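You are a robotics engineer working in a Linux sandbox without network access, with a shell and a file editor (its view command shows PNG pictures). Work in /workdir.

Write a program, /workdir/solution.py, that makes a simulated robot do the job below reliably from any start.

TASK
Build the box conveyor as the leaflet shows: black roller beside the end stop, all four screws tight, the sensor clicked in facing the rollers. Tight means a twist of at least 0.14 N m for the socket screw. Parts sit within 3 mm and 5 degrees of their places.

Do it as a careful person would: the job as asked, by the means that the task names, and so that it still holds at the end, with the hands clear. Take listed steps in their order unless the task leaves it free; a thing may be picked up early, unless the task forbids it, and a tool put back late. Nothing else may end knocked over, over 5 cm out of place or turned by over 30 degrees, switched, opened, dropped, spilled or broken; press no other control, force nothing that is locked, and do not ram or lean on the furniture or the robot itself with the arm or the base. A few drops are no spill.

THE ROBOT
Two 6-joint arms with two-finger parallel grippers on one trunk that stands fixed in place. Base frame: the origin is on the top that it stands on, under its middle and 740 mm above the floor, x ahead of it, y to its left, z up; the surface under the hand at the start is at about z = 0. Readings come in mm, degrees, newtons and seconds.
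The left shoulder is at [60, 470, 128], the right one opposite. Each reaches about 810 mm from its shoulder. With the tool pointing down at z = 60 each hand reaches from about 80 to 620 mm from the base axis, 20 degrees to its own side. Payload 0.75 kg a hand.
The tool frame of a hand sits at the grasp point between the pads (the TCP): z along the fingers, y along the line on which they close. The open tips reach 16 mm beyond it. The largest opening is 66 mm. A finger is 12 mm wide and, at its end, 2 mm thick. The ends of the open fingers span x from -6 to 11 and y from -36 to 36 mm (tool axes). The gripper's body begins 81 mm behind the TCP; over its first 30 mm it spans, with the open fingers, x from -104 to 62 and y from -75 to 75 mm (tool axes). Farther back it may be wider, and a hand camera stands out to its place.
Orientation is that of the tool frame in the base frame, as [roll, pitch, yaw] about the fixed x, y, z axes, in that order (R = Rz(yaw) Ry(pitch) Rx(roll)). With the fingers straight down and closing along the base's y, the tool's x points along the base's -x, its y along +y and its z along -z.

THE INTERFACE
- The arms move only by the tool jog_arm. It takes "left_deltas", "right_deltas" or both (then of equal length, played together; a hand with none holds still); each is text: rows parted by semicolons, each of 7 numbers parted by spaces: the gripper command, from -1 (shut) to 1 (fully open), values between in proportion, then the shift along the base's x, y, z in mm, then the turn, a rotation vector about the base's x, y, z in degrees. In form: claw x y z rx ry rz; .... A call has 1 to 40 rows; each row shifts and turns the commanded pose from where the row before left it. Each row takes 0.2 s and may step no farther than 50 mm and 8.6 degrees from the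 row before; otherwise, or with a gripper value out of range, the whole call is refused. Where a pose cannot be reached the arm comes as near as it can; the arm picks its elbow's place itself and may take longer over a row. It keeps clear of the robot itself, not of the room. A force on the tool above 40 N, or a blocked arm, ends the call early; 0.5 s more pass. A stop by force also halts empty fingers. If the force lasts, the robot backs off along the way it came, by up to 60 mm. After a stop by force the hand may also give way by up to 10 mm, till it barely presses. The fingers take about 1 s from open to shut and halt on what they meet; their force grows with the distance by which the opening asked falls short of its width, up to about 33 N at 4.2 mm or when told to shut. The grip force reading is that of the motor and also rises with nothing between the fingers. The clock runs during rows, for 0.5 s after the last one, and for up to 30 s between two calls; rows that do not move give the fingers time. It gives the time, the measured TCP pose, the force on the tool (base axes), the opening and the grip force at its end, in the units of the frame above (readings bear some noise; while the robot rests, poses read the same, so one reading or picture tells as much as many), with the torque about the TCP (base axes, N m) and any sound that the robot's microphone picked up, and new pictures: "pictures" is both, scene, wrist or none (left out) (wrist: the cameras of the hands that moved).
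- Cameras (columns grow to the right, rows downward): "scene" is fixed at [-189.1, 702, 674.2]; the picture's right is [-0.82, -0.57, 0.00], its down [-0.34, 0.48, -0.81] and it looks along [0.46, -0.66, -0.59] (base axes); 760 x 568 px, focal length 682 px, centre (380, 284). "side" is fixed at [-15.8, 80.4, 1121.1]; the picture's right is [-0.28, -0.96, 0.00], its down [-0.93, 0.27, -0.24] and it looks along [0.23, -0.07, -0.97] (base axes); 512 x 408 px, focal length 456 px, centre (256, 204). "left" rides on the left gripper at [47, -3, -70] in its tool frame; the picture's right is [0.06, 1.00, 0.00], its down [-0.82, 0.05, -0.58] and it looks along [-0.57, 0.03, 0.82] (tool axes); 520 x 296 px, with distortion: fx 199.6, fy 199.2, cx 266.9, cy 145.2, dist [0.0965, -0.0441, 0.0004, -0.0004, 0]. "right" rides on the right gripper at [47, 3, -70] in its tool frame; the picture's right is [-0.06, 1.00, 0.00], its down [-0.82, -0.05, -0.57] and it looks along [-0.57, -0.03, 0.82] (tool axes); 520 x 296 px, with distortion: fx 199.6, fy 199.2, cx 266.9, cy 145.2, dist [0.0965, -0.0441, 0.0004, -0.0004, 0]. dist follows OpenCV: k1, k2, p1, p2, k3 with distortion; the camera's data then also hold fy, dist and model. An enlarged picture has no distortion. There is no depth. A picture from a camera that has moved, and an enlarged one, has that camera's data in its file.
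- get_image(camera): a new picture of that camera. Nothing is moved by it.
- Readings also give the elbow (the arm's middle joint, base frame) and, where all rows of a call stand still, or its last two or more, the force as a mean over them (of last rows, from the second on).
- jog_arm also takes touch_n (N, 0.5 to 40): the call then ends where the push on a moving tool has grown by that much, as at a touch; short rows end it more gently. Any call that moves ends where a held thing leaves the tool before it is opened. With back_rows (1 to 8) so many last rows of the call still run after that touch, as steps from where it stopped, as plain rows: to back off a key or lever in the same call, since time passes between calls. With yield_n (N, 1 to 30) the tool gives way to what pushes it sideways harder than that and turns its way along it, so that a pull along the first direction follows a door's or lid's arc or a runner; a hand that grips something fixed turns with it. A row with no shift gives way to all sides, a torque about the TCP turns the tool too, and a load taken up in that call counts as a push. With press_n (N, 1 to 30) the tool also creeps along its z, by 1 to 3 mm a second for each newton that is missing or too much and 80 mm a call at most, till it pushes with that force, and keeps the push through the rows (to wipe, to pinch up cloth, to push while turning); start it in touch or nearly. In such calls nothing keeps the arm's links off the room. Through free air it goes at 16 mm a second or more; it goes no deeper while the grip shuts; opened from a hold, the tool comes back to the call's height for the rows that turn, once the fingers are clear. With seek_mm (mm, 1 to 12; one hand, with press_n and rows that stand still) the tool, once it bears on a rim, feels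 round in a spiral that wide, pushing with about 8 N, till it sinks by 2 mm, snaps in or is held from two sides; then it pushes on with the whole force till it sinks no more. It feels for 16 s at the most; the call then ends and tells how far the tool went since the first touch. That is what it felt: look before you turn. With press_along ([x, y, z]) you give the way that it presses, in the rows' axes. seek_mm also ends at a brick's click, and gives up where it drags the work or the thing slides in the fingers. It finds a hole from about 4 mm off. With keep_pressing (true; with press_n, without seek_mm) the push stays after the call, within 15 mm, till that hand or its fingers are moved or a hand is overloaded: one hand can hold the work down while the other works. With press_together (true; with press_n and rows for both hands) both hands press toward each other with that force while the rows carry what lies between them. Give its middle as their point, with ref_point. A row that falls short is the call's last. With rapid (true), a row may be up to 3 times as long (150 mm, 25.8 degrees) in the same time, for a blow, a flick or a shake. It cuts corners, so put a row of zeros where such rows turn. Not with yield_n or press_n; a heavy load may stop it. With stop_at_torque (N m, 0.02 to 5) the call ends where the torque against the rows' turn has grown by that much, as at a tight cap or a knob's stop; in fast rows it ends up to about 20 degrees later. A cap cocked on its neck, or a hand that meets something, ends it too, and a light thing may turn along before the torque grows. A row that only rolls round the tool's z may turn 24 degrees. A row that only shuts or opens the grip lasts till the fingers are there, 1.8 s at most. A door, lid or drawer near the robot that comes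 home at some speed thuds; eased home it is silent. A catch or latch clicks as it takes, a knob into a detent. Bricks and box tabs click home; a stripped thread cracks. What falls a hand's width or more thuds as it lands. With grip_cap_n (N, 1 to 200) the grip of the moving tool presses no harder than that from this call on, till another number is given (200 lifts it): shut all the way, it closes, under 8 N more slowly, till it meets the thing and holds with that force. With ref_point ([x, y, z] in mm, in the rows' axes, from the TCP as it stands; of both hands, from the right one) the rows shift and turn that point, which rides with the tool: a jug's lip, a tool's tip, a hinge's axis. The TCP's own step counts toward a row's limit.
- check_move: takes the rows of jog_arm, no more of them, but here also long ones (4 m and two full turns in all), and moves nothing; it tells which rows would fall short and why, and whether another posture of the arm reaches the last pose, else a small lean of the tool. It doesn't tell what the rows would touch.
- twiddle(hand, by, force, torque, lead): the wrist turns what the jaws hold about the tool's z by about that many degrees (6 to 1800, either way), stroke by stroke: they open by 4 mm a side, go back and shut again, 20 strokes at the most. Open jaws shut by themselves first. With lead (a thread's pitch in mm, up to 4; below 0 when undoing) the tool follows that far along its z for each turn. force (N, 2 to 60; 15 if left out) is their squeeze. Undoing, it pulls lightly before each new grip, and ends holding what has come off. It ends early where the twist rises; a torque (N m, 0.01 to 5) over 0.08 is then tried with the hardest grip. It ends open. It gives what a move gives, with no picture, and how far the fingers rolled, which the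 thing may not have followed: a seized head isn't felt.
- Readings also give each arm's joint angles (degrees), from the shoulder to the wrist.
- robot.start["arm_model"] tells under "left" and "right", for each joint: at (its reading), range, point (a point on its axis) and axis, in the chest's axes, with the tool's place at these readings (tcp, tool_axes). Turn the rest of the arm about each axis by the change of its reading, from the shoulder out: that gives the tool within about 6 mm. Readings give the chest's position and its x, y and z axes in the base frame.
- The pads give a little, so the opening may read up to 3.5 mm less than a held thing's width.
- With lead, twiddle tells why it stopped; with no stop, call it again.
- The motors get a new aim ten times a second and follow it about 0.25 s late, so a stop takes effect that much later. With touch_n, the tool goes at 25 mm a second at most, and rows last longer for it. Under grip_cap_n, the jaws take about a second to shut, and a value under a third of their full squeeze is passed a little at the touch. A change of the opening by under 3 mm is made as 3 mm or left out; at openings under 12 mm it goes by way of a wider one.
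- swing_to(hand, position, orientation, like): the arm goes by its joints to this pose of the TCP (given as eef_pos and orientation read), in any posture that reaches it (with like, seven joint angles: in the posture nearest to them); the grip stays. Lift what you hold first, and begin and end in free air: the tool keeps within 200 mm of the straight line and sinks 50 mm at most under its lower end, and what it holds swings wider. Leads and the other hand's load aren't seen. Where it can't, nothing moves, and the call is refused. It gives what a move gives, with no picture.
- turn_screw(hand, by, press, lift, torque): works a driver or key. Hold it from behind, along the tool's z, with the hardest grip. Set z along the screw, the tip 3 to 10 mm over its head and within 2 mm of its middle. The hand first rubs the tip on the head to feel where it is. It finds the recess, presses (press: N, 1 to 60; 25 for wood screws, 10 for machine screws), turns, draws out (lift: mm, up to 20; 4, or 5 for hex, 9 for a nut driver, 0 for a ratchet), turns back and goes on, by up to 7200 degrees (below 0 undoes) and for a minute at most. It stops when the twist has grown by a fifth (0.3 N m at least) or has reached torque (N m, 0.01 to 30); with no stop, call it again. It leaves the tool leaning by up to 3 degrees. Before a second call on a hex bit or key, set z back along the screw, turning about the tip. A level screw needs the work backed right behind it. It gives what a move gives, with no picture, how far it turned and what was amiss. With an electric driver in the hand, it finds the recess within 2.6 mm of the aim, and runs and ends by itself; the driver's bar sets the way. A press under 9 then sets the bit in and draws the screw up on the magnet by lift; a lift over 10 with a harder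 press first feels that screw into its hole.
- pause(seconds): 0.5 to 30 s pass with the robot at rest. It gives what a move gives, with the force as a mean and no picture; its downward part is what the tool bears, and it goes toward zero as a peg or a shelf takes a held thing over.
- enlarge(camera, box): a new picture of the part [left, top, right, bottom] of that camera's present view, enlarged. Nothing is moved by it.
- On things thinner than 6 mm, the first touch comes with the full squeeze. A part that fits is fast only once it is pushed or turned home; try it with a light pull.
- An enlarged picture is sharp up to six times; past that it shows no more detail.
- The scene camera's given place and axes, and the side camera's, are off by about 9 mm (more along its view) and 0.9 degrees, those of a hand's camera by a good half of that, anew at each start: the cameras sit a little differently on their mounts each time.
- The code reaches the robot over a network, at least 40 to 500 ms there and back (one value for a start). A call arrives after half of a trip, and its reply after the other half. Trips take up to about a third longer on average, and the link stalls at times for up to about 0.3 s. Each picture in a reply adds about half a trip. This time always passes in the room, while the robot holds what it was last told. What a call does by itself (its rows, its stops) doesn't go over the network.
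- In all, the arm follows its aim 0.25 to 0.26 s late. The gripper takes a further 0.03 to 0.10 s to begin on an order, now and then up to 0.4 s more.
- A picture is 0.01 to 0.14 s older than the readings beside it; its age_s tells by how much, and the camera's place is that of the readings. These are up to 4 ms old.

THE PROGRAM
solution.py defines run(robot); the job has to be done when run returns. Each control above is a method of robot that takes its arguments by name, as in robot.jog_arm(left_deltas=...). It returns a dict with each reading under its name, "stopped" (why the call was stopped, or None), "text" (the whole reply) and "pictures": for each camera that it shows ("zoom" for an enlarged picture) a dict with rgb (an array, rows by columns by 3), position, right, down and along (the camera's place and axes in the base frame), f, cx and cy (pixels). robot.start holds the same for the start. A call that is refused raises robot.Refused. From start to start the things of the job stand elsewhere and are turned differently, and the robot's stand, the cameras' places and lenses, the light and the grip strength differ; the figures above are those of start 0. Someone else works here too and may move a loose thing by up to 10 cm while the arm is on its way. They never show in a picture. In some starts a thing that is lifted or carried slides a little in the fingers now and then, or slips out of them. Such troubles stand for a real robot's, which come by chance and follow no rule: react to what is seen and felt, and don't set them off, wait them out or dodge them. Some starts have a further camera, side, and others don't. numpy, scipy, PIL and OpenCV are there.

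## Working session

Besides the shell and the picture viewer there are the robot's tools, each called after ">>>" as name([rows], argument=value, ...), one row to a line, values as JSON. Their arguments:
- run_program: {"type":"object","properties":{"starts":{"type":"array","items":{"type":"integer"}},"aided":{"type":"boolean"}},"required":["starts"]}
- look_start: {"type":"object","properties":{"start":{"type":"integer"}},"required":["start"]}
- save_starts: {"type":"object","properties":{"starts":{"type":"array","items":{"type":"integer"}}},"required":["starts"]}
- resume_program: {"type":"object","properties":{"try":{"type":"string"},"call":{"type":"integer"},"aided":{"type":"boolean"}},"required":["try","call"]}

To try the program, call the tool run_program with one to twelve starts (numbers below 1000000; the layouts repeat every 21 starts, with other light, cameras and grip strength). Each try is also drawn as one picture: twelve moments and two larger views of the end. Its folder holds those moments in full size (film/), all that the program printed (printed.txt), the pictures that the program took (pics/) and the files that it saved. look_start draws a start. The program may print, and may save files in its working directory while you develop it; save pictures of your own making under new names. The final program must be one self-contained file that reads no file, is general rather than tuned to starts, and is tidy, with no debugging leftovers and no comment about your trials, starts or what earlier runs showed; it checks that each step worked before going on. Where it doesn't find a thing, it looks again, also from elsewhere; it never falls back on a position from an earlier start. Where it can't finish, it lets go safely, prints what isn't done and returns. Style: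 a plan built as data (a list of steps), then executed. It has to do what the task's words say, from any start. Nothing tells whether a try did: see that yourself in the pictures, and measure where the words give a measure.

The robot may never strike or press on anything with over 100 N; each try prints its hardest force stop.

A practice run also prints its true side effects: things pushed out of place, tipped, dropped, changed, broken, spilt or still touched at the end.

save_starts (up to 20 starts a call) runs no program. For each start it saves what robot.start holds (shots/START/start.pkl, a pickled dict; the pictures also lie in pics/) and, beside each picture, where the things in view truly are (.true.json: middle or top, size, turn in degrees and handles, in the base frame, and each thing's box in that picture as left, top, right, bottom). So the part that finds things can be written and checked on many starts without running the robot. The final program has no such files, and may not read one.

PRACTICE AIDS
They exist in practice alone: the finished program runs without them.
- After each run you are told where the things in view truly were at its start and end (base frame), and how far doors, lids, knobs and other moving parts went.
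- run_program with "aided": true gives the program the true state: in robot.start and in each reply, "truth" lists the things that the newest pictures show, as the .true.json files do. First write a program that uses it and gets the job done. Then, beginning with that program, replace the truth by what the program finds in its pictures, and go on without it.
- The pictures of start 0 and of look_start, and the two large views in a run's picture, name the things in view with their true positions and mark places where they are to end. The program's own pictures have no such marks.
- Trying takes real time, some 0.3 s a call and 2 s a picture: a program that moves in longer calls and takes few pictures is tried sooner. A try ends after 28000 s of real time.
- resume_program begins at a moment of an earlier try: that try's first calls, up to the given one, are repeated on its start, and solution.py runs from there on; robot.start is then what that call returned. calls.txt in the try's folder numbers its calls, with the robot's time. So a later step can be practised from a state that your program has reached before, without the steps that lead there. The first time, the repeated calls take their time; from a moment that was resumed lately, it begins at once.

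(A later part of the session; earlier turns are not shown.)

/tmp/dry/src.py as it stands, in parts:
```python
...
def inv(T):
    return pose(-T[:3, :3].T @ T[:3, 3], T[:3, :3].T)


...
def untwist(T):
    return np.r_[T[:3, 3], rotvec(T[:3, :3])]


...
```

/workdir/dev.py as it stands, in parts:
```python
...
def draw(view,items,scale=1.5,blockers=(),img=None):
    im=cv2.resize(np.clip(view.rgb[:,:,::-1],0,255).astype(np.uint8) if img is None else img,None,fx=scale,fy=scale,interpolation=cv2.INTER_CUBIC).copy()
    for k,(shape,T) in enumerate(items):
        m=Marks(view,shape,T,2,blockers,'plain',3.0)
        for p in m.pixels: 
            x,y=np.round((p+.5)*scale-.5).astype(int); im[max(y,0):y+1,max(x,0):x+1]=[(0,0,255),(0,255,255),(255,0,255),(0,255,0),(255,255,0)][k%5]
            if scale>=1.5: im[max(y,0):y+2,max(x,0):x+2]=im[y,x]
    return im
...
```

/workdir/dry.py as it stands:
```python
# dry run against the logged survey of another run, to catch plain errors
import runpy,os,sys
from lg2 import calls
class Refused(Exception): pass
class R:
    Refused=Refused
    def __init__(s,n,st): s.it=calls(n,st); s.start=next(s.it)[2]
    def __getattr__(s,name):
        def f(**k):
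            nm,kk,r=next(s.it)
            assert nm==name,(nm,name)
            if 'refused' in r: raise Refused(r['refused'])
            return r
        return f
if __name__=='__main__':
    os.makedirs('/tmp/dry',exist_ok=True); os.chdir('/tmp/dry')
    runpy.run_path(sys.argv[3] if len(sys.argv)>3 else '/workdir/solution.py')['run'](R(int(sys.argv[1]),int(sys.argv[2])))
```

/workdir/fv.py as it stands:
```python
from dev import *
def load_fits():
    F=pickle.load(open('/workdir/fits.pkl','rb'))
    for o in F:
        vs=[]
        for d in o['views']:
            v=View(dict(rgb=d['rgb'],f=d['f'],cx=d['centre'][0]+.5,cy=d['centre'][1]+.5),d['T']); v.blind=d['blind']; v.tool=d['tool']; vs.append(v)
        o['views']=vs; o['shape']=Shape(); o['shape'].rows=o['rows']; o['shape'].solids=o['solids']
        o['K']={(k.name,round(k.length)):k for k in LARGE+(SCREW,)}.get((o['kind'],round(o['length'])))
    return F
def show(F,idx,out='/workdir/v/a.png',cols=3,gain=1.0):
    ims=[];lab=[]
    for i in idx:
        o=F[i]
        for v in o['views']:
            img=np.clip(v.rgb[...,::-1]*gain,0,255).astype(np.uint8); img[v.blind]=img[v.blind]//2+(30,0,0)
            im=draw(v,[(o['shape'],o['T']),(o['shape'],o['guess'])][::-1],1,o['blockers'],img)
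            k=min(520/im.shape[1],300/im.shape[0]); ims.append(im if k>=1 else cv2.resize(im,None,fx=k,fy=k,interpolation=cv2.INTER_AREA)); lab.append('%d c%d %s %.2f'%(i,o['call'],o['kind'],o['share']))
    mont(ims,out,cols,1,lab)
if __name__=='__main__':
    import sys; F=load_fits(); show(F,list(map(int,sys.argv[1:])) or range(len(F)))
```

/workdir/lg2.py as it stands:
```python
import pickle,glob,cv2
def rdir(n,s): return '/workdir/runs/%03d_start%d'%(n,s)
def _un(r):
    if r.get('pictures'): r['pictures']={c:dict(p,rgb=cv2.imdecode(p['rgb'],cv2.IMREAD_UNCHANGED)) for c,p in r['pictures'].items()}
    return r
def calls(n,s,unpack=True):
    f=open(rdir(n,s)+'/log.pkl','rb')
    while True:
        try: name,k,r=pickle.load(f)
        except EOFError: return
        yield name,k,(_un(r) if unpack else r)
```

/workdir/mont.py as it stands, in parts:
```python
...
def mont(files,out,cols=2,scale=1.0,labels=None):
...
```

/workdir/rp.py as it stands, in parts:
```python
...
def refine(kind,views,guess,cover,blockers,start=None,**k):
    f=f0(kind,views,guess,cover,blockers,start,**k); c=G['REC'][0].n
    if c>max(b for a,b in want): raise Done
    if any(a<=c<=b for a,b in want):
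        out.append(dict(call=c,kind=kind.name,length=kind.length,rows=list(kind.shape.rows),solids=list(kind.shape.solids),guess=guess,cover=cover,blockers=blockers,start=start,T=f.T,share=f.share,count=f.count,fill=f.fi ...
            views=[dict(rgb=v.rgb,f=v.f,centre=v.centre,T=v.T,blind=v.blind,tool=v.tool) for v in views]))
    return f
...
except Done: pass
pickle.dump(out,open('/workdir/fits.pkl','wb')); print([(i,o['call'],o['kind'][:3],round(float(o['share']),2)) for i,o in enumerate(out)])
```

```bash
cd /workdir && cat > nt.sh <<'E'
#!/bin/bash
# nt.sh RUN START STEP [m]
f=$(printf 'runs/%03d_start%d/notes.txt' $1 $2)
awk -v s=$3 '/ STEP /{on=($4==s)} on' $f | { if [ -z "$4" ]; then grep -v '   move\|search\|   open'; else grep -v search; fi; } | cut -c1-${W:-170}
E
chmod +x nt.sh; ./nt.sh 16 10 8; ./nt.sh 16 12 8 | tail -12; ./nt.sh 16 5 4 | head -30
```

```text
324 569s STEP 8 seat the black roller
324 569s  plan left black roller 459.9 239.6 13.9 cost 11 tilt 0 hold -24 0 9 -0 -180 -0 open 35.92 spot False
328 576s   confirm True black roller 461.3 239.8 13.8 err -0.7 -0.2 -0.2 fits bla:0.81/290/0.9
331 578s   confirm True black roller 461.0 240.0 13.5 err -1.0 -0.0 -0.5 fits bla:0.80/313/0.9
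339 590s   measure True seat 0.8 1.7 41.1 ends -0.7 -0.0 1.2 hold -23.9 -0.8 8.2 0.2 179.6 -0.3 err -0.8 0.6 0.1 fits bla:0.34/468/1.0 fra:0.83/588/1.0
343 596s   measure True seat -0.8 1.3 18.1 ends -0.7 -0.0 0.8 hold -24.9 -0.2 8.5 0.5 178.6 -1.4 err -0.2 0.2 -1.9 fits bla:0.43/437/0.9 fra:0.81/674/1.0
353 616s   measure False seat 1.3 -0.3 43.7 ends -0.1 -0.0 0.1 hold -24.9 -0.2 8.5 0.5 178.6 -1.4 err 0.1 0.1 -1.3 fits bla:0.57/487/0.9 fra:0.81/615/1.0
357 623s   measure True seat -3.3 -0.5 31.4 ends 0.2 -0.0 0.4 hold -25.5 -0.3 10.0 0.2 178.2 -0.1 err 0.0 -0.3 -1.6 fits bla:0.50/480/0.9 fra:0.81/689/1.0
365 636s   measure False seat 1.2 0.6 -2.4 ends 0.1 -0.0 -0.1 hold -25.5 -0.3 10.0 0.2 178.2 -0.1 err 1.1 -0.8 -2.4 fits bla:0.50/353/1.0 fra:0.81/752/1.0
370 645s   confirm False black roller 303.1 -115.8 37.6 err 1.1 -0.8 -2.4 fits bla:0.51/186/1.0
370 645s !! seat the black roller: the black roller is not where it was
383 681s !! seat the black roller: no hand can get hold of the black roller
383 681s !! seat the black roller: no hand can get hold of the black roller
383 681s !! seat the black roller: no hand can get hold of the black roller
383 681s !! seat the black roller: no hand can get hold of the black roller
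383 681s !! seat the black roller: no hand can get hold of the black roller
383 681s !! seat the black roller: no hand can get hold of the black roller
383 681s !! seat the black roller: no hand can get hold of the black roller
383 681s !! seat the black roller: no hand can get hold of the black roller
383 681s !! seat the black roller: no hand can get hold of the black roller
383 681s !! seat the black roller: no hand can get hold of the black roller
383 681s !! seat the black roller: no hand can get hold of the black roller
383 681s !! seat the black roller: no hand can get hold of the black roller
383 681s !! seat the black roller: no hand can get hold of the black roller
383 681s !! seat the black roller: no hand can get hold of the black roller
383 681s !! seat the black roller: no hand can get hold of the black roller
383 681s !! seat the black roller: no hand can get hold of the black roller
383 681s !! seat the black roller: no hand can get hold of the black roller
331 602s !! seat the black roller: no hand can get hold of the black roller
331 602s !! seat the black roller: no hand can get hold of the black roller
331 602s !! seat the black roller: no hand can get hold of the black roller
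331 602s !! seat the black roller: no hand can get hold of the black roller
331 602s !! seat the black roller: no hand can get hold of the black roller
331 602s !! seat the black roller: no hand can get hold of the black roller
331 602s !! seat the black roller: no hand can get hold of the black roller
331 602s !! seat the black roller: no hand can get hold of the black roller
331 602s !! seat the black roller: no hand can get hold of the black roller
331 602s !! seat the black roller: no hand can get hold of the black roller
331 602s !! seat the black roller: no hand can get hold of the black roller
331 602s !! seat the black roller: no hand can get hold of the black roller
133 263s STEP 4 seat steel roller 3
133 263s  plan left steel roller 248.7 273.9 22.0 cost 1 tilt 0 hold -24 0 9 -0 -180 -0 open 42.92 spot False
137 275s   confirm True steel roller 248.8 274.5 21.7 err -1.2 -2.5 -0.3 fits ste:0.70/253/1.0
140 278s   confirm True steel roller 248.4 274.2 21.3 err -1.6 -2.8 -0.7 fits ste:0.70/269/1.0
148 292s   measure True seat -2.5 1.8 34.5 ends -0.6 -0.0 -0.9 hold -23.3 0.5 10.4 0.7 179.9 2.5 err -1.5 -2.3 -1.6 fits ste:0.56/502/0.9 fra:0.83/598/1.0
152 299s   measure True seat 0.1 0.4 20.6 ends -0.3 -0.0 -0.9 hold -23.9 -0.2 10.2 -0.8 -179.7 0.1 err -2.0 -2.9 -3.5 fits ste:0.46/476/0.9 fra:0.80/669/1.0
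162 317s   measure True seat -0.5 1.4 -0.5 ends -0.0 -0.1 3.1 hold -25.8 0.1 11.2 0.7 177.0 1.4 err 0.0 -2.3 -3.6 fits ste:0.41/395/0.9 fra:0.80/718/1.0
167 325s   confirm True steel roller 302.6 -18.0 38.5 err 0.6 -3.0 -1.5 fits ste:0.61/262/1.0
167 325s  plan left steel roller 251.0 323.3 22.0 cost 1 tilt 0 hold -24 0 9 -0 -180 -0 open 42.92 spot False
171 337s   confirm True steel roller 252.6 322.8 22.3 err -0.4 -2.2 0.3 fits ste:0.73/234/1.0
174 339s   confirm True steel roller 253.6 322.8 22.3 err 0.6 -2.2 0.3 fits ste:0.73/246/0.9
182 354s   measure True seat -1.1 5.4 32.2 ends -0.9 -0.2 -4.1 hold -27.7 0.3 11.3 -1.2 -177.2 0.3 err -2.0 -2.6 -1.9 fits ste:0.49/494/0.9 fra:0.80/651/1.0
186 361s   measure True seat 0.4 0.4 28.7 ends 0.8 -0.1 3.5 hold -27.4 -0.3 8.7 0.3 178.8 3.9 err -2.1 -2.1 -1.4 fits ste:0.46/461/1.0 fra:0.82/639/1.0
197 382s   measure True seat -0.2 -0.2 46.3 ends -0.2 -0.1 -2.4 hold -27.4 -0.3 5.8 -0.3 -178.9 -3.1 err -2.7 -2.5 0.2 fits ste:0.38/503/1.0 fra:0.82/724/1.0
201 388s   measure True seat -0.2 0.1 30.1 ends 0.2 -0.0 0.2 hold -27.0 -0.4 5.3 -0.2 -179.3 -1.8 err -2.3 -2.5 1.0 fits ste:0.72/484/1.0 fra:0.82/697/1.0
212 406s   measure True seat -0.4 1.2 41.0 ends 0.1 -0.0 -0.3 hold -28.1 -0.1 8.4 -0.6 -179.1 -2.6 err -1.2 -2.3 -1.1 fits ste:0.64/494/1.0 fra:0.82/665/1.0
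216 412s   measure True seat 0.9 -0.1 29.2 ends 0.3 -0.0 0.0 hold -28.1 0.1 8.7 -0.1 -179.1 -2.4 err -1.5 -2.6 -0.9 fits ste:0.47/470/0.9 fra:0.83/644/1.0
227 432s   measure True seat 0.1 0.0 43.6 ends -0.2 -0.0 -0.5 hold -28.2 -0.3 7.0 -0.8 -179.1 -3.6 err -1.4 -2.8 -1.4 fits ste:0.33/449/0.9 fra:0.80/676/1.0
231 439s   measure True seat -1.0 -0.7 34.1 ends 0.1 -0.0 -1.6 hold -27.0 -0.1 6.1 -0.5 -177.0 -2.7 err -2.1 -2.6 1.0 fits ste:0.73/491/1.0 fra:0.83/650/1.0
240 455s   measure True seat -1.8 0.4 29.9 ends -0.1 -0.0 -2.0 hold -28.0 0.2 5.3 -0.2 -175.0 -3.3 err -2.0 -2.8 -0.2 fits ste:0.79/309/1.0 fra:0.83/387/1.0
243 466s   measure True tool 154.6 51.8 68.6 hold -26.7 -0.1 6.0 -0.4 -175.0 -3.0 err -2.0 -1.7 -0.2 fits ste:0.38/304/0.9 fra:0.82/149/1.0
250 476s   confirm True steel roller 147.9 21.8 14.0 err -2.1 -2.2 0.0 fits ste:0.64/309/1.0
250 476s  plan right steel roller 147.9 21.8 14.0 cost 1 tilt 1 hold -24 0 9 -0 -180 -0 open 42.92 spot False
255 491s   confirm True steel roller 148.4 20.9 13.6 err -1.6 -3.1 -0.4 fits ste:0.65/318/1.0
258 493s   confirm True steel roller 148.3 20.8 13.5 err -1.7 -3.2 -0.5 fits ste:0.69/333/1.0
266 506s   measure True seat -0.9 -3.3 46.4 ends -0.6 -0.0 -1.5 hold -27.4 -0.2 9.0 -0.5 -178.4 -0.2 err -6.9 -2.7 0.3 fits ste:0.39/590/1.0 fra:0.80/495/1.0
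270 512s   measure True seat -0.3 3.5 29.3 ends 0.3 -0.0 0.9 hold -23.1 -0.6 5.6 -0.3 -177.4 2.2 err -2.9 -2.3 1.2 fits ste:0.58/520/1.0 fra:0.80/437/1.0
281 538s   measure True seat -1.5 0.4 43.7 ends 0.7 -0.0 -2.1 hold -23.0 -0.4 5.4 0.2 -176.9 0.2 err -2.1 -3.1 -0.3 fits ste:0.40/563/1.0 fra:0.83/603/1.0
285 544s   measure True seat -0.3 -3.6 32.9 ends -0.1 -0.0 -1.4 hold -21.7 -0.2 2.1 0.0 -175.6 0.9 err -5.1 -2.3 3.8 fits ste:0.47/518/1.0 fra:0.85/559/1.0
296 566s   measure True seat 0.9 3.2 42.3 ends 0.3 -0.1 -3.2 hold -25.0 -1.0 -0.3 0.1 -172.7 -0.2 err -1.3 -3.5 -2.7 fits ste:0.45/570/1.0 fra:0.82/544/1.0
```

```bash
cd /workdir && W=120 ./nt.sh 16 5 4 m | sed -n '12,80p'
```

```text
145 292s    move l seat -1.7 1.5 37.0 ends -0.2 -0.0 -1.2 gap 26.8 F 2 -3 5 
148 292s   measure True seat -2.5 1.8 34.5 ends -0.6 -0.0 -0.9 hold -23.3 0.5 10.4 0.7 179.9 2.5 err -1.5 -2.3 -1.6 fits
149 299s    move l seat -0.6 -0.3 20.5 ends -0.2 -0.0 -0.5 gap 26.8 F 13 -28 -2 
152 299s   measure True seat 0.1 0.4 20.6 ends -0.3 -0.0 -0.9 hold -23.9 -0.2 10.2 -0.8 -179.7 0.1 err -2.0 -2.9 -3.5 fi
153 304s    move l seat 0.5 -0.2 28.1 ends 0.1 -0.0 0.1 gap 26.8 F 11 -26 -1 
154 305s    move l seat 0.2 0.0 26.6 ends 0.1 -0.0 0.2 gap 26.8 F 3 -8 3 
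155 306s    move l seat -0.9 -0.1 18.3 ends 0.1 -0.0 0.2 gap 26.8 F 1 -8 4 
156 308s    move l seat -1.1 0.3 13.1 ends 0.0 -0.0 0.2 gap 26.8 F 2 -3 5 
157 312s    move l seat 0.2 0.3 10.6 ends 0.2 -0.0 0.0 gap 26.8 F 9 -23 -0 
158 316s    move l seat -0.7 0.0 7.1 ends -0.1 -0.0 -0.1 gap 26.8 F 11 -26 -3 
159 317s    move l seat -0.3 -0.3 0.4 ends -0.1 -0.0 0.1 gap 26.8 F 5 -10 5 
162 317s   measure True seat -0.5 1.4 -0.5 ends -0.0 -0.1 3.1 hold -25.8 0.1 11.2 0.7 177.0 1.4 err 0.0 -2.3 -3.6 fits s
163 323s    open l 42.92 gap 42.8
164 324s    move l tool 275.7 -17.2 75.0 gap 42.8 F 1 -0 -8 
165 325s    move l tool 275.9 -17.4 97.6 gap 42.8 F 0 -1 -8 
167 325s   confirm True steel roller 302.6 -18.0 38.5 err 0.6 -3.0 -1.5 fits ste:0.61/262/1.0
167 325s  plan left steel roller 251.0 323.3 22.0 cost 1 tilt 0 hold -24 0 9 -0 -180 -0 open 42.92 spot False
168 329s    open l 42.92 gap 42.8
169 337s    move l tool 274.5 323.9 89.0 gap 42.8 F 10 -9 -0 
171 337s   confirm True steel roller 252.6 322.8 22.3 err -0.4 -2.2 0.3 fits ste:0.73/234/1.0
172 339s    move l tool 276.0 322.1 52.7 gap 42.8 F -0 -2 7 
174 339s   confirm True steel roller 253.6 322.8 22.3 err 0.6 -2.2 0.3 fits ste:0.73/246/0.9
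175 341s    move l tool 277.5 321.7 39.6 gap 42.8 F 0 -3 8 
176 342s    move l tool 277.6 321.7 30.5 gap 42.8 F 0 -1 7 
177 344s    open l 0 gap 26.8
178 346s    move l tool 277.8 321.3 75.2 gap 26.8 F 1 1 -11 
179 354s    move l seat -0.7 1.4 35.6 ends -0.1 -0.0 -1.5 gap 26.8 F 2 -2 4 
182 354s   measure True seat -1.1 5.4 32.2 ends -0.9 -0.2 -4.1 hold -27.7 0.3 11.3 -1.2 -177.2 0.3 err -2.0 -2.6 -1.9 fi
183 361s    move l seat -0.1 0.7 26.1 ends 0.3 -0.0 -0.1 gap 26.8 F 10 -24 1 
186 361s   measure True seat 0.4 0.4 28.7 ends 0.8 -0.1 3.5 hold -27.4 -0.3 8.7 0.3 178.8 3.9 err -2.1 -2.1 -1.4 fits st
187 367s    move l seat 0.1 -1.7 27.6 ends 0.0 -0.0 0.1 gap 26.8 F -10 24 -5 
188 368s    move l seat 0.2 -0.0 27.6 ends 0.1 -0.0 0.1 gap 26.6 F -11 24 -3 
189 369s    move l seat 2.2 0.3 25.5 ends -0.1 -0.0 0.2 gap 26.8 F 6 -16 20 
190 371s    move l seat 3.4 0.7 24.7 ends -0.1 -0.0 0.5 gap 26.8 F 6 -16 23 
191 375s    move l seat 5.7 1.2 24.6 ends -0.1 -0.0 0.7 gap 26.8 F 10 -22 10 
192 379s    move l seat 5.1 1.6 24.6 ends -0.3 -0.0 0.7 gap 26.8 F 9 -24 11 
193 380s    move l seat -0.2 0.4 32.6 ends -0.1 -0.0 -0.0 gap 26.8 F -9 24 -5 
194 382s    move l seat 0.3 -0.4 43.5 ends -0.5 -0.0 -0.4 gap 26.8 F 8 -18 -2 
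197 382s   measure True seat -0.2 -0.2 46.3 ends -0.2 -0.1 -2.4 hold -27.4 -0.3 5.8 -0.3 -178.9 -3.1 err -2.7 -2.5 0.2 f
198 388s    move l seat -0.2 0.6 29.5 ends 0.3 -0.0 -0.1 gap 26.8 F 11 -22 -1 
201 388s   measure True seat -0.2 0.1 30.1 ends 0.2 -0.0 0.2 hold -27.0 -0.4 5.3 -0.2 -179.3 -1.8 err -2.3 -2.5 1.0 fits
202 390s    move l seat 0.8 0.1 30.1 ends 0.0 -0.0 0.1 gap 26.8 F 8 -22 -0 
203 391s    move l seat -0.8 0.3 30.4 ends -0.2 -0.0 0.4 gap 26.8 F -6 17 -0 
204 393s    move l seat 5.7 0.3 28.5 ends -0.1 -0.0 0.4 gap 26.8 F 5 -11 16 
205 395s    move l seat 8.2 0.5 27.6 ends 0.0 -0.0 0.7 gap 26.8 F 3 -13 21 
206 399s    move l seat 7.4 0.5 27.6 ends 0.2 -0.0 0.8 gap 26.8 F 9 -20 12 
207 403s    move l seat 7.5 -0.2 27.7 ends 0.4 -0.0 0.8 gap 26.8 F 7 -18 14 
208 404s    move l seat -0.3 -0.7 32.6 ends 0.1 -0.0 -0.1 gap 26.8 F -8 19 -3 
209 406s    move l seat -0.0 0.2 43.8 ends 0.3 -0.0 -0.2 gap 26.8 F -9 23 -6 
212 406s   measure True seat -0.4 1.2 41.0 ends 0.1 -0.0 -0.3 hold -28.1 -0.1 8.4 -0.6 -179.1 -2.6 err -1.2 -2.3 -1.1 fi
213 412s    move l seat 1.0 0.1 29.5 ends 0.0 -0.0 -0.1 gap 26.8 F 3 -4 4 
216 412s   measure True seat 0.9 -0.1 29.2 ends 0.3 -0.0 0.0 hold -28.1 0.1 8.7 -0.1 -179.1 -2.4 err -1.5 -2.6 -0.9 fits
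217 418s    move l seat 0.7 -0.4 25.4 ends -0.0 -0.0 0.1 gap 26.8 F 10 -26 1 
218 419s    move l seat -1.1 0.2 26.3 ends -0.4 -0.0 -0.2 gap 26.8 F -8 20 -4 
219 420s    move l seat 0.3 1.5 25.3 ends -0.0 -0.0 0.5 gap 26.8 F 6 -14 18 
220 422s    move l seat 2.2 2.0 25.5 ends 0.1 -0.0 1.0 gap 26.8 F 6 -13 22 
221 426s    move l seat 3.8 2.0 25.3 ends 0.2 -0.0 1.0 gap 26.8 F 10 -20 10 
222 430s    move l seat 5.1 1.3 24.9 ends 0.1 -0.0 0.9 gap 26.8 F 10 -21 10 
223 431s    move l seat -0.1 -0.1 33.8 ends 0.2 -0.0 0.2 gap 26.8 F -10 23 -5 
224 432s    move l seat -0.2 -0.3 42.1 ends 0.1 -0.0 -0.4 gap 26.8 F -0 2 -10 
227 432s   measure True seat 0.1 0.0 43.6 ends -0.2 -0.0 -0.5 hold -28.2 -0.3 7.0 -0.8 -179.1 -3.6 err -1.4 -2.8 -1.4 fi
228 439s    move l seat -1.0 0.6 33.1 ends 0.0 -0.0 0.3 gap 26.8 F 2 -3 6 
231 439s   measure True seat -1.0 -0.7 34.1 ends 0.1 -0.0 -1.6 hold -27.0 -0.1 6.1 -0.5 -177.0 -2.7 err -2.1 -2.6 1.0 fi
232 442s    move l seat 1.4 0.1 28.9 ends 0.0 -0.0 -0.0 gap 26.8 F 10 -25 3 
233 442s    move l seat 1.7 0.1 29.2 ends 0.1 -0.0 0.3 gap 26.8 F 5 -10 -2 
234 444s    move l seat 2.8 0.7 28.1 ends -0.0 -0.0 0.6 gap 26.8 F 0 -4 16 
235 446s    move l seat 3.4 0.9 27.5 ends -0.1 -0.0 0.9 gap 26.8 F -3 5 18 
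236 450s    move l seat 3.5 1.0 27.3 ends -0.1 -0.0 0.9 gap 26.6 F 7 -19 14 
237 454s    move l seat 5.0 1.0 27.0 ends -0.2 -0.0 0.8 gap 26.6 F 8 -22 13 
```

```bash
cd /workdir && sed -i "s/o\['shape'\]=Shape()/o['shape']=Shape(o.get('fuzz',.12))/" fv.py && sed -i "s/rows=list(kind.shape.rows)/fuzz=kind.shape.fuzz,rows=list(kind.shape.rows)/; s/^pickle.dump(out,open('\/workdir\/fits.pkl','wb'));/pickle.dump(out,open(os.environ.get('OUT','\/workdir\/fits.pkl'),'wb'));/" rp.py && sed -i "s/def load_fits():/def load_fits(f='\/workdir\/fits.pkl'):/; s/F=pickle.load(open('\/workdir\/fits.pkl','rb'))/F=pickle.load(open(f,'rb'))/" fv.py && (OUT=/tmp/f5.pkl python3 rp.py 16 5 152 162 167 > o1.txt 2>&1 & OUT=/tmp/f10.pkl python3 rp.py 16 10 343 365 370 > o2.txt 2>&1; wait); tail -n1 o1.txt o2.txt | cut -c1-200; cat > t.py <<'E'
from fv import *
ims=[]
for f,cs in (('/tmp/f5.pkl',(162,167)),('/tmp/f10.pkl',(343,370))):
  F=load_fits(f)
  for c in cs:
    o=[o for o in F if o['call']==c and 'roller' in o['kind']][0]; v=o['views'][0]
    img=np.clip((v.rgb[...,::-1]/255)**.7*255,0,255).astype(np.uint8)
    ims.append(draw(v,[(o['shape'],o['guess']),(o['shape'],o['T'])],1.6,o['blockers'],img)); print(c,o['share'],untwist(inv(o['guess'])@o['T']))
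mont(ims,'v/a.png',2,1,['']*4)
E
python3 t.py
```

```text
==> o1.txt <==
[(0, 152, 'ste', 0.54), (1, 152, 'ste', 0.47), (2, 152, 'ste', 0.27), (3, 152, 'ste', 0.47), (4, 152, 'ste', 0.46), (5, 152, 'ste', 0.39), (6, 152, 'ste', 0.46), (7, 152, 'ste', 0.46), (8, 152, 'ste',

==> o2.txt <==
[(0, 343, 'bla', 0.68), (1, 343, 'bla', 0.43), (2, 343, 'bla', 0.33), (3, 343, 'bla', 0.36), (4, 343, 'bla', 0.43), (5, 343, 'bla', 0.37), (6, 343, 'bla', 0.48), (7, 343, 'bla', 0.41), (8, 343, 'bla',
162 0.5753968557885052 [ 2.68  0.08 -2.64 -0.88 -3.12  0.46]
167 0.5872753171935087 [-1.82 -0.27  4.48 -0.   -1.17  0.06]
343 0.6759721962524027 [ 0.92  0.57 -0.27  0.7  -1.03  0.16]
370 0.5148261727554772 [ -2.92 -11.87   2.92   0.    -0.21   0.38]
```

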